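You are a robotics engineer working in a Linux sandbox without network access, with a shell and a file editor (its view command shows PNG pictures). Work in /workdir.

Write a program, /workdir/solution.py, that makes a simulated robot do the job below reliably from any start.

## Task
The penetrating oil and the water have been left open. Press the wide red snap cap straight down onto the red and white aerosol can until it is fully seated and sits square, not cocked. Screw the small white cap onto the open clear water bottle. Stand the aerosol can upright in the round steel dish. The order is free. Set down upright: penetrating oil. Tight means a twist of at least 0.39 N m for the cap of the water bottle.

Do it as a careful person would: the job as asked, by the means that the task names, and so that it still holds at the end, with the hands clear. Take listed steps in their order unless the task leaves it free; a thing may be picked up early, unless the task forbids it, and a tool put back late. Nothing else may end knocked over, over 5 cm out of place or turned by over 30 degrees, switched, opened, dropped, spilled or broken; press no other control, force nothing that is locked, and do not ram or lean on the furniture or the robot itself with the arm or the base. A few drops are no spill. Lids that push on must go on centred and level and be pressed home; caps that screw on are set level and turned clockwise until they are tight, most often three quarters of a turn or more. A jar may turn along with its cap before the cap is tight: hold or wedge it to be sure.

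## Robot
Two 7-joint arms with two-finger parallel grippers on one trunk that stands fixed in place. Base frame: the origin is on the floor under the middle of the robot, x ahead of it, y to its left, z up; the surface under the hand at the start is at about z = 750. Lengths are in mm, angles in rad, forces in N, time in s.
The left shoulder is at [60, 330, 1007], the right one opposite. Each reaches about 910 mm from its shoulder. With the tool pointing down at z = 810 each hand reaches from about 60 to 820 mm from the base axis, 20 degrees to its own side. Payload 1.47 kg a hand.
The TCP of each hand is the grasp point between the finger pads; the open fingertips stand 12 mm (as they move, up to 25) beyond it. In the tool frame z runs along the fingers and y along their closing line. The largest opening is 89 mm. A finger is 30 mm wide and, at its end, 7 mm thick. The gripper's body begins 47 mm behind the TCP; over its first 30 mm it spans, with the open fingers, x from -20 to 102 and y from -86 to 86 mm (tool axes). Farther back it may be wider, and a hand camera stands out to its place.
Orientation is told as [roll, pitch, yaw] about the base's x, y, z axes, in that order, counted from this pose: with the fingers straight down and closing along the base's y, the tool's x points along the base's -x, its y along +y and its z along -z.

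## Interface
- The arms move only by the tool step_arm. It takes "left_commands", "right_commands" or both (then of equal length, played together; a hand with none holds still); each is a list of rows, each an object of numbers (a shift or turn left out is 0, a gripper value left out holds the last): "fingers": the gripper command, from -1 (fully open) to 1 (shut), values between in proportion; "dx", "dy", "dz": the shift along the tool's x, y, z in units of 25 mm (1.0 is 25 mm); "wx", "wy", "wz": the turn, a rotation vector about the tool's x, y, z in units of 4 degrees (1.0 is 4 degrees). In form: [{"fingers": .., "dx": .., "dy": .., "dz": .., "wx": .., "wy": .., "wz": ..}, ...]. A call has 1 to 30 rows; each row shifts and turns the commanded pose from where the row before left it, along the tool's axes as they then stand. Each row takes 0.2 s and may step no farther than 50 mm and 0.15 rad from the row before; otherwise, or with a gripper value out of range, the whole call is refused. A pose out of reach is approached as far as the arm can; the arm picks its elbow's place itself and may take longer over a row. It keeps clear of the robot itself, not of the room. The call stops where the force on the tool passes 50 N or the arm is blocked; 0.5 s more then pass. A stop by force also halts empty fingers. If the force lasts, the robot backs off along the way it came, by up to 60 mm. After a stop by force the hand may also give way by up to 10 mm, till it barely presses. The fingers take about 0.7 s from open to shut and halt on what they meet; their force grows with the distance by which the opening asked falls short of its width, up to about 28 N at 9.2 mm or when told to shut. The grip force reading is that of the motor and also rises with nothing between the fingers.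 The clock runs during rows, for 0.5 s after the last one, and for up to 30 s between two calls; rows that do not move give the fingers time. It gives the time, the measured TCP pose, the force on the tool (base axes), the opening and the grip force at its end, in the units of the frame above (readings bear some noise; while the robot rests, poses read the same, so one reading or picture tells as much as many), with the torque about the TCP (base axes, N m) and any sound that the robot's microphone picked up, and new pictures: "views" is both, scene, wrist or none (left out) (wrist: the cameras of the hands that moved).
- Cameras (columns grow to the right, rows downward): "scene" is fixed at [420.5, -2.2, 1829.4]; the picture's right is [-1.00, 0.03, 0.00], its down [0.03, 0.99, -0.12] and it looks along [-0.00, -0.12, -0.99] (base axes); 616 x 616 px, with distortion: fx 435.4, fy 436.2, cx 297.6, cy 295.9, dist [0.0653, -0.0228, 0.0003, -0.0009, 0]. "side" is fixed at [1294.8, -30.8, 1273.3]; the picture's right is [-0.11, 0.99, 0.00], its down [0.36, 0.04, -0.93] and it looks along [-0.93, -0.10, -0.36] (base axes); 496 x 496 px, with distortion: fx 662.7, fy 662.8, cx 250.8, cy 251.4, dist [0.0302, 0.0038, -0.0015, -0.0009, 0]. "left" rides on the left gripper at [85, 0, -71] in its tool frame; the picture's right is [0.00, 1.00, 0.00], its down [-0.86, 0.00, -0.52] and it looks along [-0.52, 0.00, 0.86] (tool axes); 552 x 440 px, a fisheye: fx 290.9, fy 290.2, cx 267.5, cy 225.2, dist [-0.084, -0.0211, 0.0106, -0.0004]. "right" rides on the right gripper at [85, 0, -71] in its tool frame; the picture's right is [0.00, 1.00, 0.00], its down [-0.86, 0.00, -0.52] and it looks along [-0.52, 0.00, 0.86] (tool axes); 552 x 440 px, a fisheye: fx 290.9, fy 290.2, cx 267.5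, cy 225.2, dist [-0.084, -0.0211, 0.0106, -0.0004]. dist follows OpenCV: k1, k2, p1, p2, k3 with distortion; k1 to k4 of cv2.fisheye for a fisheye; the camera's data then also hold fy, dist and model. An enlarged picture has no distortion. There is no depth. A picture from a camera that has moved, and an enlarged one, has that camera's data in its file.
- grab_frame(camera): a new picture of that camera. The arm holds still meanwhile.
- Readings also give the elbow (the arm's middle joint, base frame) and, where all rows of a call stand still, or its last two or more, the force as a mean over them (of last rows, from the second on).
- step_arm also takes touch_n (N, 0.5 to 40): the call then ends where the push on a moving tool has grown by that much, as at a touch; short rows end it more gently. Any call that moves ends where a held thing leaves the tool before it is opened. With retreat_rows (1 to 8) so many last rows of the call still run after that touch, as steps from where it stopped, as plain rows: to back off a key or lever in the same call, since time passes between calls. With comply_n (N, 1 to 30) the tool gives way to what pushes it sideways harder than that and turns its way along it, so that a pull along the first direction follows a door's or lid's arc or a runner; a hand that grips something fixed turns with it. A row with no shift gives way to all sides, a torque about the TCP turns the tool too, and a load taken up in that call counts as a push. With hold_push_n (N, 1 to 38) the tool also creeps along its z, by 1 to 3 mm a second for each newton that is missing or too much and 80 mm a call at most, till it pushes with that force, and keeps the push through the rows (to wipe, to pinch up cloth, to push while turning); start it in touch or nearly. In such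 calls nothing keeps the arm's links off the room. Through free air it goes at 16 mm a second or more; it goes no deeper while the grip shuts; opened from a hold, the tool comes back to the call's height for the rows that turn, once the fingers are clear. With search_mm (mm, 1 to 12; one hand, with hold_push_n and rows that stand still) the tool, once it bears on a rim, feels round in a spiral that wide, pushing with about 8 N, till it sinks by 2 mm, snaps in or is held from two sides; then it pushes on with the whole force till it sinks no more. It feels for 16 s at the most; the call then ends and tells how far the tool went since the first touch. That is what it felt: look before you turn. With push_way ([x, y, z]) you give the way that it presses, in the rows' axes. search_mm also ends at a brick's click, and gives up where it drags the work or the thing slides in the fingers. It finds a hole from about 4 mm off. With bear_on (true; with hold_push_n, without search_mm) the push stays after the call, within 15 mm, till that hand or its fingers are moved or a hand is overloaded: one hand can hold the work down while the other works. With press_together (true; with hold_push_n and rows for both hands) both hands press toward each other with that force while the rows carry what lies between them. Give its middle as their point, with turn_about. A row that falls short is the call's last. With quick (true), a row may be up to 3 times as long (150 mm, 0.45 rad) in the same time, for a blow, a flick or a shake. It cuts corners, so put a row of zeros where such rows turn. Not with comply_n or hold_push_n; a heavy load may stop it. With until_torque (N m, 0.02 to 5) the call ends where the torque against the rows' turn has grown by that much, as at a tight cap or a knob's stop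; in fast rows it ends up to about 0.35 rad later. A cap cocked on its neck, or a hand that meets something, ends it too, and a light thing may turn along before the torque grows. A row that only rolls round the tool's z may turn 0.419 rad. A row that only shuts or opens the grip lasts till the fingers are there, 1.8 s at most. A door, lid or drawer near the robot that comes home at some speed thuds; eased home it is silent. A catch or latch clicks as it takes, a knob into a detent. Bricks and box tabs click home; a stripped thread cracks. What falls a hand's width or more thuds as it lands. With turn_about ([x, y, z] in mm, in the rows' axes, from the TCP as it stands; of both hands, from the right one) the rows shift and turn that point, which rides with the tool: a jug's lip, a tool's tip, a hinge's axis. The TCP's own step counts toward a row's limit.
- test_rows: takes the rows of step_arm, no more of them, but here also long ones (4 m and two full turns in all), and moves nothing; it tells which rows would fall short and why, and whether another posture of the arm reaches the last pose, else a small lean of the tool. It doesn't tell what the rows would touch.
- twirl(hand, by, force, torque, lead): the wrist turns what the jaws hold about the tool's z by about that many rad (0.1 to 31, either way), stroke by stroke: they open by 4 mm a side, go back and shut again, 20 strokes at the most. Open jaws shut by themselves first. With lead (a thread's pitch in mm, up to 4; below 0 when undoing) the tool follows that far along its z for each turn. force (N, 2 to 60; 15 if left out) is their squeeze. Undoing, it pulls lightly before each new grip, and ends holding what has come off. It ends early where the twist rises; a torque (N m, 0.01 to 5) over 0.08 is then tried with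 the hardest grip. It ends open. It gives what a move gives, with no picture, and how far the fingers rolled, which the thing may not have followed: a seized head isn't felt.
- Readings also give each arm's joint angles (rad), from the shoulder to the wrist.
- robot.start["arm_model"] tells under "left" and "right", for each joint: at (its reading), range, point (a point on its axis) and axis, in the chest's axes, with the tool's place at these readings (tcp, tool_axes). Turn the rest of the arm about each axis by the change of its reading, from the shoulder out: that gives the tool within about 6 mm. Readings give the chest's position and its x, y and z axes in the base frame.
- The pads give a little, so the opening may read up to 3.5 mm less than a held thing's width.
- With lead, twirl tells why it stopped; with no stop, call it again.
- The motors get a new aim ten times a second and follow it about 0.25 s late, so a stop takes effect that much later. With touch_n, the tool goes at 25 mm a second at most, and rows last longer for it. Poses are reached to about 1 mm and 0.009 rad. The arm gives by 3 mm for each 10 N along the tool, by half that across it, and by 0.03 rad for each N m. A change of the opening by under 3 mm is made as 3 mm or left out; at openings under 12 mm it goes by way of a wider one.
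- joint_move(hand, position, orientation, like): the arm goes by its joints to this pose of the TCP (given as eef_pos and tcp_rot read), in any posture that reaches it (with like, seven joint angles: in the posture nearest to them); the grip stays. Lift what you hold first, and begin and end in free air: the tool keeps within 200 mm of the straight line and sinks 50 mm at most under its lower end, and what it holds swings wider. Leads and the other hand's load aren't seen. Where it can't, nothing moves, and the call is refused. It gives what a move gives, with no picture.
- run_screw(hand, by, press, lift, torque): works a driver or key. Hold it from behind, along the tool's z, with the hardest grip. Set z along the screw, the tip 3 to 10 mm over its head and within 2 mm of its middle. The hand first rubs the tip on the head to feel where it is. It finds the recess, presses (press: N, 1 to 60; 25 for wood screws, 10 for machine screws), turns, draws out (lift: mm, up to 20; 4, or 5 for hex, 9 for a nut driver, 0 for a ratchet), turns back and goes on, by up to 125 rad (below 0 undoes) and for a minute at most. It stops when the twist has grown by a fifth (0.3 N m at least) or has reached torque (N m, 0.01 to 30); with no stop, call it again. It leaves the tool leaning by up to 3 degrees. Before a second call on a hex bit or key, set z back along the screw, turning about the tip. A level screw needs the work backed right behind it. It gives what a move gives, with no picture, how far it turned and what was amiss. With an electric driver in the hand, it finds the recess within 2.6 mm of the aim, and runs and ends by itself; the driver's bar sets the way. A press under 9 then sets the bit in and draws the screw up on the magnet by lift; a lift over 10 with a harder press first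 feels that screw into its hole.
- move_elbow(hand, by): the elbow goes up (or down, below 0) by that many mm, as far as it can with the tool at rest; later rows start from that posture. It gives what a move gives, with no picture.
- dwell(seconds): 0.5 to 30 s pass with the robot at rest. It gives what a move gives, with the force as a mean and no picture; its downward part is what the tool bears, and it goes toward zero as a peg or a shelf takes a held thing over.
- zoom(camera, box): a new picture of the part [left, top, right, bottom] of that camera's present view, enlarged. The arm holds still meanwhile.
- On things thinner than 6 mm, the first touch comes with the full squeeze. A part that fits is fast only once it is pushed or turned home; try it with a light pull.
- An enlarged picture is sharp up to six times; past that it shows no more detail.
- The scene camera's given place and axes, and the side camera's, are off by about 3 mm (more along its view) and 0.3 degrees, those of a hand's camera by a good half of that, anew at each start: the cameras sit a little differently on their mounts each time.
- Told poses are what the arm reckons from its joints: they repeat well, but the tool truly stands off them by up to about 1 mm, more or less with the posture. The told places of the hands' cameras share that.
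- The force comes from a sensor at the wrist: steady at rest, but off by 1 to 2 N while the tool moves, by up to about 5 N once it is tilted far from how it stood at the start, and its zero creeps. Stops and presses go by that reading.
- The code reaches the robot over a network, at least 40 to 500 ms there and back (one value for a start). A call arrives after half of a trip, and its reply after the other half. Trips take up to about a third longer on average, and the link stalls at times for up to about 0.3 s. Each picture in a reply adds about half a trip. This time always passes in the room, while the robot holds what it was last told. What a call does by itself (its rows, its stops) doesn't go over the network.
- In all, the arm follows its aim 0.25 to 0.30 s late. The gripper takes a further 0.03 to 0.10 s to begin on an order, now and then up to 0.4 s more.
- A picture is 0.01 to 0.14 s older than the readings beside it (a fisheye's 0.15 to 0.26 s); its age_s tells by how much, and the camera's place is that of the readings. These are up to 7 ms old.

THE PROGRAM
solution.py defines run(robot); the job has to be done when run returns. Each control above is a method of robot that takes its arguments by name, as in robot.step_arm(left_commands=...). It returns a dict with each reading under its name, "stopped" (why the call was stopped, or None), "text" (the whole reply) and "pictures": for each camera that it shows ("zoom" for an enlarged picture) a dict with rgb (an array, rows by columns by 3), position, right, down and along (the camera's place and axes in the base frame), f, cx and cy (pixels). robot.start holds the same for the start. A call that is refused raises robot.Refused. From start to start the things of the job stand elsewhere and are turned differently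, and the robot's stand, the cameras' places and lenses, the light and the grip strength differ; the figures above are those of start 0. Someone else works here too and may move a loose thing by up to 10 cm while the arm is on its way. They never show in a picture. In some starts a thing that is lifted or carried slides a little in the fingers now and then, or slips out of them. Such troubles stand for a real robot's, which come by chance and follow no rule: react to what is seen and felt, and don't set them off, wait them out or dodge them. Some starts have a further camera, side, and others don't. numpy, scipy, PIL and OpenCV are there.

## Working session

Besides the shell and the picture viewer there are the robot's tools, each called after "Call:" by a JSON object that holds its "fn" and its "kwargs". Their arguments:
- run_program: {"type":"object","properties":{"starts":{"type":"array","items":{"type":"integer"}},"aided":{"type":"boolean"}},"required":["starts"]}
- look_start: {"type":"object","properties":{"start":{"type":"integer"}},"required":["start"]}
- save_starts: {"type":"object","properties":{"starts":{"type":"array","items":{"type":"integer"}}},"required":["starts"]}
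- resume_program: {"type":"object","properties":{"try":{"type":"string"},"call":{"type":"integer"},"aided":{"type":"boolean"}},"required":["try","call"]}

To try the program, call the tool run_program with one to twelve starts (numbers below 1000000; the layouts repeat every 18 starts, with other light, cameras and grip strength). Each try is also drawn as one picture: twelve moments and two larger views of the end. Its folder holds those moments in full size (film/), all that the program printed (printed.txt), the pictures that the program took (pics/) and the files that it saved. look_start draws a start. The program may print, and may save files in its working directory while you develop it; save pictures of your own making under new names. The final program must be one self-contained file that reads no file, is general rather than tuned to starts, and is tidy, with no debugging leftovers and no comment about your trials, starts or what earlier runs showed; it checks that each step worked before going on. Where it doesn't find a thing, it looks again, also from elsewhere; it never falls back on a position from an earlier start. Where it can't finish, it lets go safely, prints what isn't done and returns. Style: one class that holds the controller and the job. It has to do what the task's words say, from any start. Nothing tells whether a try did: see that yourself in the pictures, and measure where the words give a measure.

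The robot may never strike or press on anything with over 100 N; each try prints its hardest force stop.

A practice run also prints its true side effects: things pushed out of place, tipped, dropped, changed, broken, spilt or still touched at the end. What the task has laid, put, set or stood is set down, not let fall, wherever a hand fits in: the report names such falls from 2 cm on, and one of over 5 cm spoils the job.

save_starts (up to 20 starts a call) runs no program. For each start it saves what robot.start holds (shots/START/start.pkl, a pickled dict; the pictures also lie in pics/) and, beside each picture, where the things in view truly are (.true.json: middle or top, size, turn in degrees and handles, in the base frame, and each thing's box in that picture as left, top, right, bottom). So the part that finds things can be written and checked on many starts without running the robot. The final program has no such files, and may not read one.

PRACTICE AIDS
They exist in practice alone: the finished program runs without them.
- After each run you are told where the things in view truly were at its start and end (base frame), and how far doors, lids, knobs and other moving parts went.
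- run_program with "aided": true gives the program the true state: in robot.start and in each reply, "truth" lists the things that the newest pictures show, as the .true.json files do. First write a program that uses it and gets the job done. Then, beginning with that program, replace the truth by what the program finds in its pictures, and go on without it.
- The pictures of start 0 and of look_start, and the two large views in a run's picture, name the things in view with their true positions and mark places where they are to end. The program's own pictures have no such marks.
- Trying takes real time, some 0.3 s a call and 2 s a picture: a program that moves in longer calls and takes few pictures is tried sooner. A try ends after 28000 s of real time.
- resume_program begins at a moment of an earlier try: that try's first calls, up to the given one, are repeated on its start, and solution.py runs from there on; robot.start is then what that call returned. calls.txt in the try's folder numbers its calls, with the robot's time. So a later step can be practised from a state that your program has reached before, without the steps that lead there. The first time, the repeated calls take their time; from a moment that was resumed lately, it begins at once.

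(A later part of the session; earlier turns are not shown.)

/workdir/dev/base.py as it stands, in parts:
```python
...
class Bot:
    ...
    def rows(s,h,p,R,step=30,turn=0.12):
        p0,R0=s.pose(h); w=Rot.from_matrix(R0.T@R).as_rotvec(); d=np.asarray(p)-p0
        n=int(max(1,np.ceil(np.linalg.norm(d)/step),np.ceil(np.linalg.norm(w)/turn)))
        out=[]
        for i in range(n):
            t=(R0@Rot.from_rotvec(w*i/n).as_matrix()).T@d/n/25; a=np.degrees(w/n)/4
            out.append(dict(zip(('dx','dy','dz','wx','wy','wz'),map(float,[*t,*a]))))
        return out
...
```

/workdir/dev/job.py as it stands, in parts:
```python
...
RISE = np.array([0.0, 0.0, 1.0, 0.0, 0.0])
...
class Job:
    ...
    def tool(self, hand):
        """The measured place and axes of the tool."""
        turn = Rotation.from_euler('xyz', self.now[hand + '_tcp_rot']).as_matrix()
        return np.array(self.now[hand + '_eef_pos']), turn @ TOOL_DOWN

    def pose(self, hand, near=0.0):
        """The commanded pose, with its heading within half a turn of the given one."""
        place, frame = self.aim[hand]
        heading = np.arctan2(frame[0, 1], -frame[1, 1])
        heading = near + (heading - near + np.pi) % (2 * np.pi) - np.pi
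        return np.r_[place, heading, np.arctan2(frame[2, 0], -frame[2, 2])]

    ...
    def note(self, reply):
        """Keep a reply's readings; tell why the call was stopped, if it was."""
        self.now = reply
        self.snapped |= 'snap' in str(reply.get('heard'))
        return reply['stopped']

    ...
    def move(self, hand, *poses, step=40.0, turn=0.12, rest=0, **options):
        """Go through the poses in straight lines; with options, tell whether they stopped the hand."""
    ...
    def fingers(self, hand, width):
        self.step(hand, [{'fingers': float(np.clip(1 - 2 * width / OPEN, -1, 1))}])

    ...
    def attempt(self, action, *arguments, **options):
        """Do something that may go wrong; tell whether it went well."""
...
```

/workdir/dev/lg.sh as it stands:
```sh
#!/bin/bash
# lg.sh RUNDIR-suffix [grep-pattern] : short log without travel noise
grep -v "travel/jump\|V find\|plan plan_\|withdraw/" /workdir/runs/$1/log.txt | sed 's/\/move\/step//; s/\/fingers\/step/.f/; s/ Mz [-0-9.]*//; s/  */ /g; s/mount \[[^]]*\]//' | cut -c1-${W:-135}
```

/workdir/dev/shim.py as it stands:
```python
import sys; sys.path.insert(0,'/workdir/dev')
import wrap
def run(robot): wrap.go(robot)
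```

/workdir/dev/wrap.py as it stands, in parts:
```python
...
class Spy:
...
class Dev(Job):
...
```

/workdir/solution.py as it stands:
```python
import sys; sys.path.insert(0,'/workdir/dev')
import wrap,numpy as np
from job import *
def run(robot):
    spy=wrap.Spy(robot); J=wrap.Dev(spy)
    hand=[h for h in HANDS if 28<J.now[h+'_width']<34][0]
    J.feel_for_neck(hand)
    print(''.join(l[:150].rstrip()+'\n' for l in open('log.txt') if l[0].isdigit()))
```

Call:
{"fn": "resume_program", "kwargs": {"try": "040_start253", "call": 49}}

```text
start 253: the program ran to its end; ended at 97 s after 3 calls; force stops 0; side effects: water bottle is still touched; water bottle/cap is still touched; picture: runs/044_start253/film.png
truly, at the start (base frame, mm): penetrating oil can middle [531.0, 33.0, 831.0], turned 2.0 degrees; bottle of water middle [512.0, 126.0, 844.0], turned 126.0 degrees; nipple dish top [451.0, -148.0, 764.0], turned 172.0 degrees; steel parts dish middle [451.0, -148.0, 771.0], turned 172.0 degrees
truly, at the end (base frame, mm): penetrating oil can middle [531.0, 33.0, 831.0], turned 2.0 degrees; bottle of water middle [513.0, 127.0, 844.0], turned 126.0 degrees; nipple dish top [451.0, -148.0, 764.0], turned 172.0 degrees; cap of the water bottle middle [513.0, 127.0, 937.0], turned -93.0 degrees; lid middle [670.0, -40.0, 773.0], turned -90.0 degrees; steel parts dish middle [451.0, -148.0, 771.0], turned 172.0 degrees; spanner middle [685.0, -200.0, 754.0], turned -78.0 degrees; axle nut middle [790.0, -135.0, 754.0], turned -90.0 degrees; spoke 7 anticlockwise of the valve hole middle [815.0, 392.0, 842.0], turned to 0.0 degrees (shut 0.0, open 25.0); spoke 6 anticlockwise of the valve hole middle [806.0, 409.0, 867.0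], turned to -0.0 degrees (shut 0.0, open 25.0); spoke 9 anticlockwise of the valve hole middle [828.0, 384.0, 836.0], turned to 0.0 degrees (shut 0.0, open 25.0); spoke 5 anticlockwise of the valve hole middle [774.0, 442.0, 842.0], turned to 0.0 degrees (shut 0.0, open 25.0); spoke 8 anticlockwise of the valve hole middle [819.0, 399.0, 868.0], turned to 0.0 degrees (shut 0.0, open 25.0); spoke 3 anticlockwise of the valve hole middle [771.0, 458.0, 842.0], turned to -0.0 degrees (shut 0.0, open 25.0); spoke 4 anticlockwise of the valve hole middle [778.0, 467.0, 867.0], turned to -0.0 degrees (shut 0.0, open 25.0); spoke 2 anticlockwise of the valve hole middle [777.0, 483.0, 862.0], turned to -0.0 degrees (shut 0.0, open 25.0)
truly, parts that move: spoke 7 anticlockwise of the valve hole turns from 0 (shut) to 25 (open) degrees: 0 at the start, 0 to 0 on the way, 0 at the end; spoke 6 anticlockwise of the valve hole turns from 0 (shut) to 25 (open) degrees: -0 at the start, -0 to -0 on the way, -0 at the end; spoke 9 anticlockwise of the valve hole turns from 0 (shut) to 25 (open) degrees: 0 at the start, 0 to 0 on the way, 0 at the end; spoke 5 anticlockwise of the valve hole turns from 0 (shut) to 25 (open) degrees: 0 at the start, 0 to 0 on the way, 0 at the end; spoke 8 anticlockwise of the valve hole turns from 0 (shut) to 25 (open) degrees: 0 at the start, 0 to 0 on the way, 0 at the end; spoke 3 anticlockwise of the valve hole turns from 0 (shut) to 25 (open) degrees: -0 at the start, -0 to -0 on the way, -0 at the end; spoke 4 anticlockwise of the valve hole turns from 0 (shut) to 25 (open) degrees: -0 at the start, -0 to -0 on the way, -0 at the end; spoke 2 anticlockwise of the valve hole turns from 0 (shut) to 25 (open) degrees: -0 at the start, -0 to -0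 on the way, -0 at the end
1 [93.8]  l [512.0, 128.4, 959.2] F [-0.9, -0.4, 6.4] Mz 0.02 w 31.2 27.1
2 [95.4] step l [511.2, 128.8, 959.3] F [2.7, -0.5, 0.1] Mz 0.0 w 31.2 26.5
3 [96.9] step l [512.7, 128.1, 959.2] F [-0.4, -1.1, 0.5] Mz 0.0 w 31.2 27.4
```

Call:
{"fn": "resume_program", "kwargs": {"try": "040_start257", "call": 102}}

```text
start 257: the program ran to its end; ended at 201 s after 2 calls; force stops 0; side effects: water bottle is still touched; water bottle/cap is still touched; picture: runs/045_start257/film.png
truly, at the start (base frame, mm): penetrating oil can middle [732.0, -64.0, 831.0], turned 156.0 degrees; bottle of water middle [448.0, 85.0, 844.0], turned -24.0 degrees; nipple dish top [441.0, -163.0, 764.0], turned 27.0 degrees; cap of the water bottle middle [560.0, 30.0, 758.0], turned -90.0 degrees; steel parts dish middle [441.0, -163.0, 771.0], turned 27.0 degrees; lid middle [620.0, -90.0, 773.0], turned -90.0 degrees
truly, at the end (base frame, mm): penetrating oil can middle [732.0, -64.0, 831.0], turned 156.0 degrees; bottle of water middle [450.0, 88.0, 844.0], turned -25.0 degrees; nipple dish top [441.0, -163.0, 764.0], turned 27.0 degrees; cap of the water bottle middle [450.0, 88.0, 937.0], turned -90.0 degrees; lid middle [620.0, -90.0, 773.0], turned -90.0 degrees; steel parts dish middle [441.0, -163.0, 771.0], turned 27.0 degrees; spoke 7 anticlockwise of the valve hole middle [765.0, 342.0, 842.0], turned to 0.0 degrees (shut 0.0, open 25.0); spanner middle [635.0, -250.0, 754.0], turned -78.0 degrees; spoke 6 anticlockwise of the valve hole middle [756.0, 359.0, 867.0], turned to -0.0 degrees (shut 0.0, open 25.0); spoke 5 anticlockwise of the valve hole middle [724.0, 392.0, 842.0], turned to 0.0 degrees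 (shut 0.0, open 25.0); spoke 9 anticlockwise of the valve hole middle [778.0, 334.0, 836.0], turned to 0.0 degrees (shut 0.0, open 25.0); spoke 8 anticlockwise of the valve hole middle [769.0, 349.0, 868.0], turned to 0.0 degrees (shut 0.0, open 25.0); axle nut middle [740.0, -185.0, 754.0], turned -90.0 degrees; spoke 3 anticlockwise of the valve hole middle [721.0, 408.0, 842.0], turned to -0.0 degrees (shut 0.0, open 25.0); spoke 4 anticlockwise of the valve hole middle [728.0, 417.0, 867.0], turned to -0.0 degrees (shut 0.0, open 25.0); spoke 2 anticlockwise of the valve hole middle [727.0, 433.0, 862.0], turned to -0.0 degrees (shut 0.0, open 25.0)
truly, parts that move: spoke 7 anticlockwise of the valve hole turns from 0 (shut) to 25 (open) degrees: 0 at the start, 0 to 0 on the way, 0 at the end; spoke 6 anticlockwise of the valve hole turns from 0 (shut) to 25 (open) degrees: -0 at the start, -0 to -0 on the way, -0 at the end; spoke 5 anticlockwise of the valve hole turns from 0 (shut) to 25 (open) degrees: 0 at the start, 0 to 0 on the way, 0 at the end; spoke 9 anticlockwise of the valve hole turns from 0 (shut) to 25 (open) degrees: 0 at the start, 0 to 0 on the way, 0 at the end; spoke 8 anticlockwise of the valve hole turns from 0 (shut) to 25 (open) degrees: 0 at the start, 0 to 0 on the way, 0 at the end; spoke 3 anticlockwise of the valve hole turns from 0 (shut) to 25 (open) degrees: -0 at the start, -0 to -0 on the way, -0 at the end; spoke 4 anticlockwise of the valve hole turns from 0 (shut) to 25 (open) degrees: -0 at the start, -0 to -0 on the way, -0 at the end; spoke 2 anticlockwise of the valve hole turns from 0 (shut) to 25 (open) degrees: -0 at the start, -0 to -0 on the way, -0 at the end
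1 [194.2]  l [452.8, 86.2, 965.6] F [-0.4, 0.1, 6.1] Mz -0.01 w 31.1 27.8
2 [200.4]  l [450.6, 88.3, 956.0] F [-0.1, -0.5, 0.7] Mz -0.01 w 31.1 27.8 stopped in row 3 (left hand): it sank and bears again, or is held from two
```

```bash
cd /workdir && cp dev/shim.py solution.py && python3 -c "import solution" && awk 'length>120' dev/job.py
```

```text
(no output)
```

Call:
{"fn": "run_program", "kwargs": {"starts": [258,259,260,261,262,263,264,265,266,267,268,269], "aided": true}}

```text
start 258: the program ran to its end; ended at 335 s after 197 calls; force stops 0; side effects: none; picture: runs/046_start258/film.png
truly, at the start (base frame, mm): penetrating oil can middle [883.0, -157.0, 831.0], turned 155.0 degrees; bottle of water middle [532.0, 182.0, 844.0], turned 103.0 degrees; nipple dish top [428.0, 42.0, 764.0], turned -80.0 degrees; steel parts dish middle [428.0, 42.0, 771.0], turned -80.0 degrees
truly, at the end (base frame, mm): penetrating oil can middle [429.0, 45.0, 845.0], turned 100.0 degrees; bottle of water middle [532.0, 183.0, 844.0], turned 101.0 degrees; nipple dish top [428.0, 42.0, 764.0], turned -80.0 degrees
truly, parts that move: kitchen scale tare button slides from 0 (shut) to 2 (open) mm: -0 at the start, -0 to -0 on the way, -0 at the end; spoke 5 anticlockwise of the valve hole turns from 0 (shut) to 25 (open) degrees: 0 at the start, 0 to 0 on the way, 0 at the end; spoke 6 anticlockwise of the valve hole turns from 0 (shut) to 25 (open) degrees: -0 at the start, -0 to -0 on the way, -0 at the end; spoke 3 anticlockwise of the valve hole turns from 0 (shut) to 25 (open) degrees: -0 at the start, -0 to -0 on the way, -0 at the end; spoke 4 anticlockwise of the valve hole turns from 0 (shut) to 25 (open) degrees: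 -0 at the start, -0 to -0 on the way, -0 at the end; spoke 8 anticlockwise of the valve hole turns from 0 (shut) to 25 (open) degrees: 0 at the start, 0 to 0 on the way, 0 at the end; spoke 7 anticlockwise of the valve hole turns from 0 (shut) to 25 (open) degrees: 0 at the start, 0 to 0 on the way, 0 at the end; spoke 2 anticlockwise of the valve hole turns from 0 (shut) to 25 (open) degrees: -0 at the start, -0 to -0 on the way, -0 at the end

start 259: the program ran to its end; ended at 293 s after 194 calls; force stops 0; side effects: none; picture: runs/046_start259/film.png
truly, at the start (base frame, mm): penetrating oil can middle [783.0, -49.0, 831.0], turned -25.0 degrees; bottle of water middle [557.0, 134.0, 844.0], turned -136.0 degrees; nipple dish top [474.0, -142.0, 764.0], turned -26.0 degrees; steel parts dish middle [474.0, -142.0, 771.0], turned -26.0 degrees; cap of the water bottle middle [610.0, -20.0, 758.0], turned -90.0 degrees
truly, at the end (base frame, mm): penetrating oil can middle [477.0, -141.0, 845.0], turned -38.0 degrees; bottle of water middle [558.0, 134.0, 844.0], turned -137.0 degrees; nipple dish top [474.0, -142.0, 764.0], turned -26.0 degrees
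truly, parts that move: kitchen scale tare button slides from 0 (shut) to 2 (open) mm: -0 at the start, -0 to -0 on the way, -0 at the end; spoke 5 anticlockwise of the valve hole turns from 0 (shut) to 25 (open) degrees: 0 at the start, 0 to 0 on the way, 0 at the end; spoke 6 anticlockwise of the valve hole turns from 0 (shut) to 25 (open) degrees: -0 at the start, -0 to -0 on the way, -0 at the end; spoke 3 anticlockwise of the valve hole turns from 0 (shut) to 25 (open) degrees: -0 at the start, -0 to -0 on the way, -0 at the end; spoke 4 anticlockwise of the valve hole turns from 0 (shut) to 25 (open) degrees: -0 at the start, -0 to -0 on the way, -0 at the end; spoke 8 anticlockwise of the valve hole turns from 0 (shut) to 25 (open) degrees: 0 at the start, 0 to 0 on the way, 0 at the end; spoke 7 anticlockwise of the valve hole turns from 0 (shut) to 25 (open) degrees: 0 at the start, 0 to 0 on the way, 0 at the end; spoke 9 anticlockwise of the valve hole turns from 0 (shut) to 25 (open) degrees: 0 at the start, 0 to 0 on the way, 0 at the end

start 260: the program ran to its end; ended at 347 s after 194 calls; force stops 0; side effects: none; picture: runs/046_start260/film.png
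truly, at the start (base frame, mm): penetrating oil can middle [774.0, 21.0, 831.0], turned -49.0 degrees; bottle of water middle [416.0, 151.0, 844.0], turned 93.0 degrees; nipple dish top [333.0, -133.0, 764.0], turned 59.0 degrees; steel parts dish middle [333.0, -133.0, 771.0], turned 59.0 degrees; lid middle [520.0, -40.0, 773.0], turned -90.0 degrees; spanner middle [535.0, -200.0, 754.0], turned -78.0 degrees; cap of the water bottle middle [460.0, 80.0, 758.0], turned -90.0 degrees; spoke 6 anticlockwise of the valve hole middle [656.0, 409.0, 867.0], turned to -0.0 degrees (shut 0.0, open 25.0); spoke 8 anticlockwise of the valve hole middle [669.0, 399.0, 868.0], turned to 0.0 degrees (shut 0.0, open 25.0); axle nut middle [640.0, -135.0, 754.0], turned -90.0 degrees; spoke 7 anticlockwise of the valve hole middle [665.0, 392.0, 842.0], turned to 0.0 degrees (shut 0.0, open 25.0); spoke 4 anticlockwise of the valve hole middle [628.0, 467.0, 867.0], turned to -0.0 degrees (shut 0.0, open 25.0); spoke 5 anticlockwise of the valve hole middle [624.0, 442.0, 842.0], turned to 0.0 degrees (shut 0.0, open 25.0); spoke 9 anticlockwise of the valve hole middle [678.0, 384.0, 836.0], turned to 0.0 degrees (shut 0.0, open 25.0); spoke 3 anticlockwise of the valve hole middle [621.0, 458.0, 842.0], turned to -0.0 degrees (shut 0.0, open 25.0)
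truly, at the end (base frame, mm): penetrating oil can middle [336.0, -134.0, 845.0], turned -107.0 degrees; bottle of water middle [415.0, 152.0, 844.0], turned 93.0 degrees; nipple dish top [333.0, -133.0, 764.0], turned 59.0 degrees; spoke 4 anticlockwise of the valve hole middle [628.0, 467.0, 867.0], turned to -0.0 degrees (shut 0.0, open 25.0); spoke 2 anticlockwise of the valve hole middle [627.0, 483.0, 862.0], turned to -0.0 degrees (shut 0.0, open 25.0); cap of the water bottle middle [415.0, 152.0, 934.0], turned 18.0 degrees; spoke 3 anticlockwise of the valve hole middle [621.0, 458.0, 842.0], turned to -0.0 degrees (shut 0.0, open 25.0); spoke 5 anticlockwise of the valve hole middle [624.0, 442.0, 842.0], turned to 0.0 degrees (shut 0.0, open 25.0); kitchen scale tare button middle [544.0, -475.0, 769.0], slid to -0.0 (shut 0.0, open 2.0); lid middle [336.0, -134.0, 917.0], turned -87.0 degrees; spoke 1 anticlockwise of the valve hole middle [633.0, 519.0, 825.0], turned to -0.0 degrees (shut 0.0, open 25.0)
truly, parts that move: spoke 6 anticlockwise of the valve hole turns from 0 (shut) to 25 (open) degrees: -0 at the start, -0 to -0 on the way, -0 at the end; spoke 8 anticlockwise of the valve hole turns from 0 (shut) to 25 (open) degrees: 0 at the start, 0 to 0 on the way, 0 at the end; spoke 7 anticlockwise of the valve hole turns from 0 (shut) to 25 (open) degrees: 0 at the start, 0 to 0 on the way, 0 at the end; spoke 4 anticlockwise of the valve hole turns from 0 (shut) to 25 (open) degrees: -0 at the start, -0 to -0 on the way, -0 at the end; spoke 5 anticlockwise of the valve hole turns from 0 (shut) to 25 (open) degrees: 0 at the start, 0 to 0 on the way, 0 at the end; spoke 9 anticlockwise of the valve hole turns from 0 (shut) to 25 (open) degrees: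 0 at the start, 0 to 0 on the way, 0 at the end; spoke 3 anticlockwise of the valve hole turns from 0 (shut) to 25 (open) degrees: -0 at the start, -0 to -0 on the way, -0 at the end; spoke 2 anticlockwise of the valve hole turns from 0 (shut) to 25 (open) degrees: -0 at the start, -0 to -0 on the way, -0 at the end

start 261: the program ran to its end; ended at 345 s after 204 calls; force stops 0; side effects: none; picture: runs/046_start261/film.png
truly, at the start (base frame, mm): penetrating oil can middle [737.0, -120.0, 831.0], turned -124.0 degrees; bottle of water middle [423.0, 86.0, 844.0], turned -169.0 degrees; nipple dish top [442.0, -209.0, 764.0], turned -77.0 degrees; steel parts dish middle [442.0, -209.0, 771.0], turned -77.0 degrees; lid middle [620.0, -90.0, 773.0], turned -90.0 degrees; cap of the water bottle middle [560.0, 30.0, 758.0], turned -90.0 degrees
truly, at the end (base frame, mm): penetrating oil can middle [444.0, -208.0, 845.0], turned -116.0 degrees; bottle of water middle [423.0, 86.0, 844.0], turned -170.0 degrees; nipple dish top [442.0, -209.0, 764.0], turned -77.0 degrees; lid middle [444.0, -208.0, 917.0], turned -84.0 degrees
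truly, parts that move: spoke 4 anticlockwise of the valve hole turns from 0 (shut) to 25 (open) degrees: -0 at the start, -0 to -0 on the way, -0 at the end; spoke 2 anticlockwise of the valve hole turns from 0 (shut) to 25 (open) degrees: -0 at the start, -0 to -0 on the way, -0 at the end; spoke 3 anticlockwise of the valve hole turns from 0 (shut) to 25 (open) degrees: -0 at the start, -0 to -0 on the way, -0 at the end; spoke 5 anticlockwise of the valve hole turns from 0 (shut) to 25 (open) degrees: 0 at the start, 0 to 0 on the way, 0 at the end; spoke 6 anticlockwise of the valve hole turns from 0 (shut) to 25 (open) degrees: -0 at the start, -0 to -0 on the way, -0 at the end; kitchen scale tare button slides from 0 (shut) to 2 (open) mm: -0 at the start, -0 to -0 on the way, -0 at the end; spoke 8 anticlockwise of the valve hole turns from 0 (shut) to 25 (open) degrees: 0 at the start, 0 to 0 on the way, 0 at the end; spoke 7 anticlockwise of the valve hole turns from 0 (shut) to 25 (open) degrees: 0 at the start, 0 to 0 on the way, 0 at the end

start 262: the program ran to its end; ended at 334 s after 192 calls; force stops 0; side effects: none; picture: runs/046_start262/film.png
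truly, at the start (base frame, mm): penetrating oil can middle [720.0, -146.0, 831.0], turned -133.0 degrees; bottle of water middle [313.0, 194.0, 844.0], turned 143.0 degrees; nipple dish top [299.0, -78.0, 764.0], turned 32.0 degrees; spoke nipple middle [594.0, 276.0, 878.0], turned 31.0 degrees; spoke nipple middle [575.0, 306.0, 878.0], turned 32.0 degrees; spoke nipple middle [619.0, 250.0, 875.0], turned 34.0 degrees; spoke nipple middle [563.0, 340.0, 876.0], turned 37.0 degrees; spoke nipple middle [648.0, 231.0, 870.0], turned 22.0 degrees; spoke nipple middle [558.0, 374.0, 870.0], turned 27.0 degrees; cap of the water bottle middle [460.0, -20.0, 758.0], turned -90.0 degrees; steel parts dish middle [299.0, -78.0, 771.0], turned 32.0 degrees; spoke nipple middle [680.0, 218.0, 863.0], turned 40.0 degrees; lid middle [520.0, -140.0, 773.0], turned -90.0 degrees; spoke 6 anticlockwise of the valve hole middle [656.0, 309.0, 867.0], turned to -0.0 degrees (shut 0.0, open 25.0); spoke 8 anticlockwise of the valve hole middle [669.0, 299.0, 868.0], turned to 0.0 degrees (shut 0.0, open 25.0); spoke 5 anticlockwise of the valve hole middle [624.0, 342.0, 842.0], turned to 0.0 degrees (shut 0.0, open 25.0)
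truly, at the end (base frame, mm): penetrating oil can middle [299.0, -79.0, 845.0], turned -158.0 degrees; bottle of water middle [312.0, 195.0, 844.0], turned 143.0 degrees; nipple dish top [299.0, -78.0, 764.0], turned 32.0 degrees; cap of the water bottle middle [312.0, 195.0, 934.0], turned 12.0 degrees; spoke nipple middle [558.0, 374.0, 870.0], turned 27.0 degrees; spoke nipple middle [563.0, 340.0, 876.0], turned 37.0 degrees; spoke nipple middle [575.0, 306.0, 878.0], turned 32.0 degrees; kitchen scale tare button middle [544.0, -575.0, 769.0], slid to -0.0 (shut 0.0, open 2.0); spoke 2 anticlockwise of the valve hole middle [627.0, 383.0, 862.0], turned to -0.0 degrees (shut 0.0, open 25.0); spoke 4 anticlockwise of the valve hole middle [628.0, 367.0, 867.0], turned to -0.0 degrees (shut 0.0, open 25.0)
truly, parts that move: spoke 6 anticlockwise of the valve hole turns from 0 (shut) to 25 (open) degrees: -0 at the start, -0 to -0 on the way, -0 at the end; spoke 8 anticlockwise of the valve hole turns from 0 (shut) to 25 (open) degrees: 0 at the start, 0 to 0 on the way, 0 at the end; spoke 5 anticlockwise of the valve hole turns from 0 (shut) to 25 (open) degrees: 0 at the start, 0 to 0 on the way, 0 at the end; spoke 4 anticlockwise of the valve hole turns from 0 (shut) to 25 (open) degrees: -0 at the start, -0 to -0 on the way, -0 at the end; spoke 2 anticlockwise of the valve hole turns from 0 (shut) to 25 (open) degrees: -0 at the start, -0 to -0 on the way, -0 at the end; spoke 3 anticlockwise of the valve hole turns from 0 (shut) to 25 (open) degrees: -0 at the start, -0 to -0 on the way, -0 at the end; spoke 28 anticlockwise of the valve hole turns from 0 (shut) to 25 (open) degrees: -0 at the start, -0 to -0 on the way, -0 at the end; spoke 1 anticlockwise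 of the valve hole turns from 0 (shut) to 25 (open) degrees: -0 at the start, -0 to -0 on the way, -0 at the end

start 263: the program ran to its end; ended at 370 s after 227 calls; force stops 0; side effects: none; picture: runs/046_start263/film.png
truly, at the start (base frame, mm): penetrating oil can middle [779.0, -39.0, 831.0], turned 14.0 degrees; bottle of water middle [542.0, 105.0, 844.0], turned 101.0 degrees; nipple dish top [422.0, -72.0, 764.0], turned -118.0 degrees; steel parts dish middle [422.0, -72.0, 771.0], turned -118.0 degrees
truly, at the end (base frame, mm): penetrating oil can middle [424.0, -72.0, 845.0], turned -4.0 degrees; bottle of water middle [543.0, 106.0, 844.0], turned 101.0 degrees; nipple dish top [422.0, -72.0, 764.0], turned -118.0 degrees
truly, parts that move: kitchen scale tare button slides from 0 (shut) to 2 (open) mm: -0 at the start, -0 to -0 on the way, -0 at the end; spoke 9 anticlockwise of the valve hole turns from 0 (shut) to 25 (open) degrees: 0 at the start, 0 to 0 on the way, 0 at the end; degreaser spray trigger turns from 0 (shut) to 20 (open) degrees: -0 at the start, -0 to -0 on the way, -0 at the end; spoke 7 anticlockwise of the valve hole turns from 0 (shut) to 25 (open) degrees: 0 at the start, 0 to 0 on the way, 0 at the end; spoke 8 anticlockwise of the valve hole turns from 0 (shut) to 25 (open) degrees: 0 at the start, 0 to 0 on the way, 0 at the end; spoke 6 anticlockwise of the valve hole turns from 0 (shut) to 25 (open) degrees: -0 at the start, -0 to -0 on the way, -0 at the end; spoke 5 anticlockwise of the valve hole turns from 0 (shut) to 25 (open) degrees: 0 at the start, 0 to 0 on the way, 0 at the end; spoke 10 anticlockwise of the valve hole turns from 0 (shut) to 25 (open) degrees: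 0 at the start, 0 to 0 on the way, 0 at the end
[14] no way is open for the next step

start 264: the program ran to its end; ended at 519 s after 326 calls; force stops 0; side effects: none; picture: runs/046_start264/film.png
truly, at the start (base frame, mm): penetrating oil can middle [784.0, -19.0, 831.0], turned -38.0 degrees; bottle of water middle [299.0, 122.0, 844.0], turned 178.0 degrees; nipple dish top [273.0, -110.0, 764.0], turned -124.0 degrees; cap of the water bottle middle [460.0, 80.0, 758.0], turned -90.0 degrees; steel parts dish middle [273.0, -110.0, 771.0], turned -124.0 degrees; lid middle [520.0, -40.0, 773.0], turned -90.0 degrees; spanner middle [535.0, -200.0, 754.0], turned -78.0 degrees
truly, at the end (base frame, mm): penetrating oil can middle [274.0, -109.0, 845.0], turned -94.0 degrees; bottle of water middle [299.0, 123.0, 844.0], turned 178.0 degrees; nipple dish top [273.0, -110.0, 764.0], turned -124.0 degrees; spoke 4 anticlockwise of the valve hole middle [628.0, 467.0, 867.0], turned to -0.0 degrees (shut 0.0, open 25.0); spoke 2 anticlockwise of the valve hole middle [627.0, 483.0, 862.0], turned to -0.0 degrees (shut 0.0, open 25.0); spoke 3 anticlockwise of the valve hole middle [621.0, 458.0, 842.0], turned to -0.0 degrees (shut 0.0, open 25.0); spoke 5 anticlockwise of the valve hole middle [624.0, 442.0, 842.0], turned to 0.0 degrees (shut 0.0, open 25.0); kitchen scale tare button middle [544.0, -475.0, 769.0], slid to -0.0 (shut 0.0, open 2.0); cap of the water bottle middle [299.0, 123.0, 934.0], turned -4.0 degrees; spoke 1 anticlockwise of the valve hole middle [633.0, 519.0, 825.0], turned to -0.0 degrees (shut 0.0, open 25.0); spoke 28 anticlockwise of the valve hole middle [653.0, 539.0, 846.0], turned to -0.0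 degrees (shut 0.0, open 25.0)
truly, parts that move: kitchen scale tare button slides from 0 (shut) to 2 (open) mm: -0 at the start, -0 to -0 on the way, -0 at the end; spoke 6 anticlockwise of the valve hole turns from 0 (shut) to 25 (open) degrees: -0 at the start, -0 to -0 on the way, -0 at the end; spoke 8 anticlockwise of the valve hole turns from 0 (shut) to 25 (open) degrees: 0 at the start, 0 to 0 on the way, 0 at the end; spoke 4 anticlockwise of the valve hole turns from 0 (shut) to 25 (open) degrees: -0 at the start, -0 to -0 on the way, -0 at the end; spoke 5 anticlockwise of the valve hole turns from 0 (shut) to 25 (open) degrees: 0 at the start, 0 to 0 on the way, 0 at the end; spoke 7 anticlockwise of the valve hole turns from 0 (shut) to 25 (open) degrees: 0 at the start, 0 to 0 on the way, 0 at the end; spoke 3 anticlockwise of the valve hole turns from 0 (shut) to 25 (open) degrees: -0 at the start, -0 to -0 on the way, -0 at the end; spoke 2 anticlockwise of the valve hole turns from 0 (shut) to 25 (open) degrees: -0 at the start, -0 to -0 on the way, -0 at the end
[178] the right hand was stopped in row 17 (right hand): the held thing left the tool; the commanded pose is now the measured one
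[178] the right hand does not hold the lid

start 265: the program ran to its end; ended at 870 s after 436 calls; force stops 0; side effects: lubricant tipped; lubricant on the floor; lubricant/cap on the floor; lubricant/cap was dropped, not set down; picture: runs/046_start265/film.png
truly, at the start (base frame, mm): penetrating oil can middle [678.0, 9.0, 831.0], turned 100.0 degrees; bottle of water middle [507.0, 304.0, 844.0], turned -168.0 degrees; nipple dish top [413.0, -32.0, 764.0], turned -67.0 degrees; steel parts dish middle [413.0, -32.0, 771.0], turned -67.0 degrees; cap of the water bottle middle [560.0, 30.0, 758.0], turned -90.0 degrees; lid middle [620.0, -90.0, 773.0], turned -90.0 degrees; spoke 4 anticlockwise of the valve hole middle [728.0, 417.0, 867.0], turned to -0.0 degrees (shut 0.0, open 25.0); spoke 5 anticlockwise of the valve hole middle [724.0, 392.0, 842.0], turned to 0.0 degrees (shut 0.0, open 25.0); spoke 6 anticlockwise of the valve hole middle [756.0, 359.0, 867.0], turned to -0.0 degrees (shut 0.0, open 25.0); spoke 3 anticlockwise of the valve hole middle [721.0, 408.0, 842.0], turned to -0.0 degrees (shut 0.0, open 25.0); spoke 2 anticlockwise of the valve hole middle [727.0, 433.0, 862.0], turned to -0.0 degrees (shut 0.0, open 25.0); spoke 8 anticlockwise of the valve hole middle [769.0, 349.0, 868.0], turned to 0.0 degrees (shut 0.0, open 25.0)
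truly, at the end (base frame, mm): penetrating oil can middle [336.0, -465.0, 33.0], turned -38.0 degrees; bottle of water middle [506.0, 307.0, 844.0], turned -163.0 degrees; nipple dish top [412.0, -33.0, 764.0], turned -65.0 degrees; cap of the water bottle middle [506.0, 307.0, 934.0], turned 6.0 degrees
truly, parts that move: spoke 4 anticlockwise of the valve hole turns from 0 (shut) to 25 (open) degrees: -0 at the start, -0 to -0 on the way, -0 at the end; spoke 5 anticlockwise of the valve hole turns from 0 (shut) to 25 (open) degrees: 0 at the start, 0 to 0 on the way, 0 at the end; spoke 6 anticlockwise of the valve hole turns from 0 (shut) to 25 (open) degrees: -0 at the start, -0 to -0 on the way, -0 at the end; spoke 3 anticlockwise of the valve hole turns from 0 (shut) to 25 (open) degrees: -0 at the start, -0 to -0 on the way, -0 at the end; spoke 2 anticlockwise of the valve hole turns from 0 (shut) to 25 (open) degrees: -0 at the start, -0 to -0 on the way, -0 at the end; spoke 8 anticlockwise of the valve hole turns from 0 (shut) to 25 (open) degrees: 0 at the start, 0 to 0 on the way, 0 at the end; spoke 7 anticlockwise of the valve hole turns from 0 (shut) to 25 (open) degrees: 0 at the start, 0 to 0 on the way, 0 at the end; kitchen scale tare button slides from 0 (shut) to 2 (open) mm: -0 at the start, -0 to -0 on the way, -0 at the end
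[309] the left hand was stopped in row 4 (left hand): the held thing left the tool; the commanded pose is now the measured one
[309] the left hand does not hold the capped can
[379] the can is nowhere to be seen
[440] the can is nowhere to be seen
[504] the can is nowhere to be seen
[565] the can is nowhere to be seen
[626] the can is nowhere to be seen
[687] the can is nowhere to be seen
[749] the can is nowhere to be seen
[809] the can is nowhere to be seen
[870] Not done: the lid is not pressed home on the can, and the can is not in the dish

start 266: the program ran to its end; ended at 296 s after 185 calls; force stops 0; side effects: none; picture: runs/046_start266/film.png
truly, at the start (base frame, mm): penetrating oil can middle [759.0, -137.0, 831.0], turned 19.0 degrees; bottle of water middle [443.0, 68.0, 844.0], turned -131.0 degrees; nipple dish top [451.0, -120.0, 764.0], turned 79.0 degrees; steel parts dish middle [451.0, -120.0, 771.0], turned 79.0 degrees; lid middle [670.0, -140.0, 773.0], turned -90.0 degrees; cap of the water bottle middle [610.0, -20.0, 758.0], turned -90.0 degrees; spanner middle [685.0, -300.0, 754.0], turned -78.0 degrees
truly, at the end (base frame, mm): penetrating oil can middle [453.0, -120.0, 845.0], turned 6.0 degrees; bottle of water middle [443.0, 68.0, 844.0], turned -131.0 degrees; nipple dish top [451.0, -120.0, 764.0], turned 79.0 degrees
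truly, parts that move: spoke 4 anticlockwise of the valve hole turns from 0 (shut) to 25 (open) degrees: -0 at the start, -0 to -0 on the way, -0 at the end; spoke 2 anticlockwise of the valve hole turns from 0 (shut) to 25 (open) degrees: -0 at the start, -0 to -0 on the way, -0 at the end; spoke 3 anticlockwise of the valve hole turns from 0 (shut) to 25 (open) degrees: -0 at the start, -0 to -0 on the way, -0 at the end; spoke 5 anticlockwise of the valve hole turns from 0 (shut) to 25 (open) degrees: 0 at the start, 0 to 0 on the way, 0 at the end; spoke 6 anticlockwise of the valve hole turns from 0 (shut) to 25 (open) degrees: -0 at the start, -0 to -0 on the way, -0 at the end; spoke 8 anticlockwise of the valve hole turns from 0 (shut) to 25 (open) degrees: 0 at the start, 0 to 0 on the way, 0 at the end; spoke 1 anticlockwise of the valve hole turns from 0 (shut) to 25 (open) degrees: -0 at the start, -0 to -0 on the way, -0 at the end; spoke 7 anticlockwise of the valve hole turns from 0 (shut) to 25 (open) degrees: 0 at the start, 0 to 0 on the way, 0 at the end

start 267: the program ran to its end; ended at 504 s after 296 calls; force stops 0; side effects: none; picture: runs/046_start267/film.png
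truly, at the start (base frame, mm): penetrating oil can middle [821.0, -111.0, 831.0], turned -150.0 degrees; bottle of water middle [267.0, 81.0, 844.0], turned 139.0 degrees; nipple dish top [336.0, -123.0, 764.0], turned 88.0 degrees; steel parts dish middle [336.0, -123.0, 771.0], turned 88.0 degrees; spoke nipple middle [558.0, 374.0, 870.0], turned 27.0 degrees; lid middle [520.0, -140.0, 773.0], turned -90.0 degrees
truly, at the end (base frame, mm): penetrating oil can middle [336.0, -123.0, 845.0], turned -161.0 degrees; bottle of water middle [267.0, 81.0, 844.0], turned 139.0 degrees; nipple dish top [336.0, -123.0, 764.0], turned 88.0 degrees; spoke nipple middle [561.0, 409.0, 863.0], turned 42.0 degrees; spoke nipple middle [558.0, 374.0, 870.0], turned 27.0 degrees; spoke nipple middle [572.0, 442.0, 853.0], turned 23.0 degrees; kitchen scale tare button middle [544.0, -575.0, 769.0], slid to -0.0 (shut 0.0, open 2.0); spoke 2 anticlockwise of the valve hole middle [627.0, 383.0, 862.0], turned to -0.0 degrees (shut 0.0, open 25.0); spoke 4 anticlockwise of the valve hole middle [628.0, 368.0, 867.0], turned to -0.0 degrees (shut 0.0, open 25.0)
truly, parts that move: spoke 4 anticlockwise of the valve hole turns from 0 (shut) to 25 (open) degrees: -0 at the start, -0 to -0 on the way, -0 at the end; spoke 6 anticlockwise of the valve hole turns from 0 (shut) to 25 (open) degrees: -0 at the start, -0 to -0 on the way, -0 at the end; spoke 2 anticlockwise of the valve hole turns from 0 (shut) to 25 (open) degrees: -0 at the start, -0 to -0 on the way, -0 at the end; spoke 8 anticlockwise of the valve hole turns from 0 (shut) to 25 (open) degrees: 0 at the start, 0 to 0 on the way, 0 at the end; spoke 5 anticlockwise of the valve hole turns from 0 (shut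) to 25 (open) degrees: 0 at the start, 0 to 0 on the way, 0 at the end; spoke 3 anticlockwise of the valve hole turns from 0 (shut) to 25 (open) degrees: -0 at the start, -0 to -0 on the way, -0 at the end; spoke 7 anticlockwise of the valve hole turns from 0 (shut) to 25 (open) degrees: 0 at the start, 0 to 0 on the way, 0 at the end; spoke 9 anticlockwise of the valve hole turns from 0 (shut) to 25 (open) degrees: 0 at the start, 0 to 0 on the way, 0 at the end
[183] the right hand was stopped in row 19 (right hand): the held thing left the tool; the commanded pose is now the measured one
[183] the right hand does not hold the lid

start 268: the program ran to its end; ended at 293 s after 192 calls; force stops 0; side effects: none; picture: runs/046_start268/film.png
truly, at the start (base frame, mm): penetrating oil can middle [780.0, -83.0, 831.0], turned -30.0 degrees; bottle of water middle [537.0, 133.0, 844.0], turned -64.0 degrees; nipple dish top [472.0, -100.0, 764.0], turned 164.0 degrees; steel parts dish middle [472.0, -100.0, 771.0], turned 164.0 degrees
truly, at the end (base frame, mm): penetrating oil can middle [474.0, -101.0, 845.0], turned -87.0 degrees; bottle of water middle [537.0, 135.0, 844.0], turned -67.0 degrees; nipple dish top [472.0, -100.0, 764.0], turned 164.0 degrees
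truly, parts that move: kitchen scale tare button slides from 0 (shut) to 2 (open) mm: -0 at the start, -0 to -0 on the way, -0 at the end; spoke 6 anticlockwise of the valve hole turns from 0 (shut) to 25 (open) degrees: -0 at the start, -0 to -0 on the way, -0 at the end; spoke 5 anticlockwise of the valve hole turns from 0 (shut) to 25 (open) degrees: 0 at the start, 0 to 0 on the way, 0 at the end; spoke 8 anticlockwise of the valve hole turns from 0 (shut) to 25 (open) degrees: 0 at the start, 0 to 0 on the way, 0 at the end; spoke 3 anticlockwise of the valve hole turns from 0 (shut) to 25 (open) degrees: -0 at the start, -0 to -0 on the way, -0 at the end; spoke 4 anticlockwise of the valve hole turns from 0 (shut) to 25 (open) degrees: -0 at the start, -0 to -0 on the way, -0 at the end; spoke 7 anticlockwise of the valve hole turns from 0 (shut) to 25 (open) degrees: 0 at the start, 0 to 0 on the way, 0 at the end; spoke 2 anticlockwise of the valve hole turns from 0 (shut) to 25 (open) degrees: -0 at the start, -0 to -0 on the way, -0 at the end

start 269: the program ran to its end; ended at 413 s after 222 calls; force stops 0; side effects: none; picture: runs/046_start269/film.png
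truly, at the start (base frame, mm): penetrating oil can middle [814.0, -166.0, 831.0], turned -145.0 degrees; bottle of water middle [491.0, 45.0, 844.0], turned 158.0 degrees; nipple dish top [357.0, -201.0, 764.0], turned -89.0 degrees; steel parts dish middle [357.0, -201.0, 771.0], turned -89.0 degrees; spanner middle [635.0, -250.0, 754.0], turned -78.0 degrees; lid middle [620.0, -90.0, 773.0], turned -90.0 degrees; cap of the water bottle middle [560.0, 30.0, 758.0], turned -90.0 degrees
truly, at the end (base frame, mm): penetrating oil can middle [357.0, -202.0, 845.0], turned -139.0 degrees; bottle of water middle [490.0, 45.0, 844.0], turned 156.0 degrees; nipple dish top [357.0, -201.0, 764.0], turned -89.0 degrees; lid middle [357.0, -202.0, 917.0], turned -76.0 degrees
truly, parts that move: spoke 4 anticlockwise of the valve hole turns from 0 (shut) to 25 (open) degrees: -0 at the start, -0 to -0 on the way, -0 at the end; spoke 2 anticlockwise of the valve hole turns from 0 (shut) to 25 (open) degrees: -0 at the start, -0 to -0 on the way, -0 at the end; spoke 6 anticlockwise of the valve hole turns from 0 (shut) to 25 (open) degrees: -0 at the start, -0 to -0 on the way, -0 at the end; kitchen scale tare button slides from 0 (shut) to 2 (open) mm: -0 at the start, -0 to -0 on the way, -0 at the end; spoke 8 anticlockwise of the valve hole turns from 0 (shut) to 25 (open) degrees: 0 at the start, 0 to 0 on the way, 0 at the end; spoke 9 anticlockwise of the valve hole turns from 0 (shut) to 25 (open) degrees: 0 at the start, 0 to 0 on the way, 0 at the end; spoke 12 anticlockwise of the valve hole turns from 0 (shut) to 25 (open) degrees: 0 at the start, 0 to 0 on the way, 0 at the end; spoke 5 anticlockwise of the valve hole turns from 0 (shut) to 25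 (open) degrees: 0 at the start, 0 to 0 on the way, 0 at the end
```

```bash
cd /workdir; W=150 dev/lg.sh 046_start265 | grep -B22 -A9 "^!! the left hand was stopped" | cut -c1-140; for s in 264 267; do W=150 dev/lg.sh 046_start$s | grep -B6 "^!! the right hand was stopped" | cut -c1-110; done
```

```text
 ~ lid [530, 83, 903] 0 -58
149 [270.8] attempt r [528.5, 74.6, 900.4] F [0.9, -0.1, 0.9] w 88.8 0.0 
150 [272.3] attempt r [528.7, 75.0, 996.8] F [0.8, -0.1, 1.0] w 88.8 0.0 
 V survey dish(414,-31)0.81 capped bottle(509,307)0.80 capped can(531,83)0.73
 V fetch capped can left 3.2 [-120. 0.] > [-130. 0.] [532. 83.] > [415. -32.] lift 62
163 [289.6] fetch.f l [310.9, 519.7, 1137.5] F [0.1, 0.3, 0.1] w 88.4 0.2 
167 [297.2] travel l [531.9, 82.8, 981.0] F [0.0, 0.2, -0.1] w 88.4 0.1 
 V inspect left capped can 0.76 err [-0.8, -2.2, 7.0] miss [-2.38 -2.46 0. ]  #34
169 [298.7] fetch l [529.7, 80.9, 981.0] F [0.2, 0.0, 0.2] w 88.4 0.0 
170 [303.2] creep l [529.7, 80.5, 886.1] F [-0.1, -0.2, 0.3] w 88.4 0.1 
171 [304.5] grip.f l [529.5, 80.7, 886.3] F [-0.9, 0.7, 0.7] w 65.9 27.8 
 ~ can [531, 83, 831] 0 133
 ~ lid [531, 83, 903] 0 -58
172 [307.3] fetch l [490.0, 55.9, 948.8] F [0.5, 0.5, -2.5] w 65.9 27.7 
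 ~ can [491, 58, 893] 0 123
 ~ lid [491, 57, 965] 0 -68
 ~ lid [492, 58, 965] 0 -68
 V inspect left dish 0.47 err [-0.2, -0.3, 0.0] miss [0.48 1.8 0. ]  #35
 V held capped can 0.55 err [-0.4, 0.0, 3.7] slid [-1.76 1.2 4.12] #36
174 [309.2] set_onto l [413.3, -35.0, 947.8] F [-0.2, 0.3, 0.4] w 54.4 0.4 stopped in row 4 (left hand): the held thing left the tool; the c
 ~ can [444, 4, 871] 10 160
 ~ lid [436, -5, 943] 10 -31
!! the left hand was stopped in row 4 (left hand): the held thing left the tool; the commanded pose is now the measured one
!! the left hand does not hold the capped can
 ~ can [224, -185, 523] 154 92
 ~ dish [412, -33, 771] 0 -65
 ~ can [336, -465, 33] 90 -38
189 [339.2] travel l [470.0, 99.9, 1119.8] F [0.2, 0.5, 0.1] w 88.8 0.0 
 posture off [ 0.19 -0.01 0.32 1.61 0. 1.54 -2.09] [ 0.29 -0.01 0.22 1.62 0.01 1.54 -2.09]
199 [362.9] travel r [469.9, -99.5, 1120.9] F [0.4, 0.2, 0.1] w 88.8 0.0 
 posture off [ 0.18 -0.01 0.33 1.61 0. 1.54 -2.09] [ 0.29 -0.01 0.22 1.61 -0. 1.55 -2.09]
 V survey dish(411,-34)0.81 capped bottle(506,305)0.80
102 [169.8] fetch r [521.1, -42.4, 850.0] F [0.1, -0.5, 0.0] w 88.8 0.1 
103 [173.2] creep r [521.0, -41.8, 780.5] F [-0.2, -0.5, 0.3] w 88.8 0.0 
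104 [174.7] grip.f r [520.9, -41.6, 781.3] F [0.1, -0.4, 3.0] w 58.8 25.6 
 ~ lid [520, -41, 773] 0 -90
105 [178.5] fetch r [602.8, -38.2, 947.4] F [-0.4, -0.4, -0.1] w 0.0 17.3 stopped in row 17 (right hand): the 
 ~ lid [719, -84, 788] 119 165
!! the right hand was stopped in row 17 (right hand): the held thing left the tool; the commanded pose is now 
98 [173.3] fetch r [522.9, -141.4, 851.1] F [0.0, 0.0, 0.0] w 88.3 0.1 
99 [176.7] creep r [522.9, -141.2, 781.2] F [0.3, 0.0, 0.1] w 88.3 0.1 
100 [178.5] grip.f r [523.4, -141.3, 782.0] F [0.4, 0.5, 2.3] w 60.0 24.4 
 ~ lid [521, -140, 773] 0 -90
101 [183.0] fetch r [628.2, -134.0, 959.3] F [0.1, 0.3, 0.0] w 0.0 22.1 stopped in row 19 (right hand): the he
 ~ lid [474, -106, 776] 177 -140
!! the right hand was stopped in row 19 (right hand): the held thing left the tool; the commanded pose is now 
```

```bash
cd /workdir
cat > dev/x7.py <<'EOF'
import sys; sys.path.insert(0,'/workdir/dev')
import wrap,numpy as np
from job import *
def go(robot,trials):
    spy=wrap.Spy(robot); J=wrap.Dev(spy); hand='left'
    def truth():
        robot_pic=spy.grab_frame(camera=hand); spy.grab_frame(camera='scene')
        return np.array(spy.T['can']['centre']),spy.T['can']['tilt'],np.array(spy.T['dish']['centre'])
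    p0=J.pose(hand); c,t,dish=truth()
    for radial,clear,d,step in trials:
        way=(dish-p0[:3])*(1,1,0); way/=np.linalg.norm(way); a=np.arctan2(way[1],way[0])+radial*np.pi/2
        a=p0[3]+(a-p0[3]+np.pi)%(2*np.pi)-np.pi
        at=lambda dist,h: np.r_[(dish-dist*way)[:2],p0[2]+h,a,0]
        J.move(hand,p0+15*RISE,at(130,15),at(130,42+clear),step=15,turn=.1)
        frame=J.aim[hand][1]; n=int(np.ceil(130/step)); rows=[]; k=int(round((130-d)/(130/n)))
        for i in range(n+6):
            v=way*(130/n)@frame/25*(i<n)
            rows.append(dict(dx=v[0],dy=v[1],dz=v[2],fingers=1-2*(67 if k<=i<k+5 else 54)/89))
        r=spy.step_arm(left_commands=rows[:30]); J.note(r); J.aim[hand]=J.tool(hand)
        spy.dwell(seconds=1.5); c,t,d2=truth(); w=J.now[hand+'_width']
        print('radial',radial,'clear',clear,'at',d,'step',step,'-> can dist %.0f z %.0f tilt %.0f'%((dish-c)@way,c[2],t),'w',w,'hand %.0f'%((dish-J.tool(hand)[0])@way),'dish moved %.0f'%np.linalg.norm(d2-dish),bool(r['stopped']))
        dish=d2
        if t>30 or c[2]<800: return
        if w>62:
            J.move(hand,J.pose(hand)+(900-c[2])*RISE,step=10); q=J.pose(hand); q[:2]=p0[:2]; J.move(hand,q,step=15)
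            g=q.copy(); g[2]-=900-831; J.attempt(J.lower,hand,g,15)
            J.fingers(hand,89); J.move(hand,J.pose(hand)+70*RISE,step=15,rest=4)
        else:
            J.fingers(hand,89); J.move(hand,J.pose(hand)+70*RISE,step=15,rest=4); c,t,dish=truth()
            if t>5: return
            q=J.pose(hand); q[:2]=c[:2]; J.move(hand,q); q[2]=c[2]+55; J.move(hand,q,step=12); J.fingers(hand,54)
            J.move(hand,q+(900-c[2])*RISE,step=10); q=J.pose(hand); q[:2]=p0[:2]; J.move(hand,q,step=15); g=q.copy(); g[2]=886; J.attempt(J.lower,hand,g,15)
            J.fingers(hand,89); J.move(hand,J.pose(hand)+70*RISE,step=15,rest=4)
        c,t,dish=truth()
        if t>5: print('fell in reset'); return
        p0=np.r_[c[:2],886,J.pose(hand)[3],0]; J.move(hand,p0+70*RISE,p0,step=12); J.fingers(hand,54)
EOF
cat > solution.py <<'EOF'
import sys; sys.path.insert(0,'/workdir/dev')
import x7
def run(robot): x7.go(robot,[(1,10,d,8) for d in (40,55,70,85,100,112,125)])
EOF
```

```text
(no output)
```

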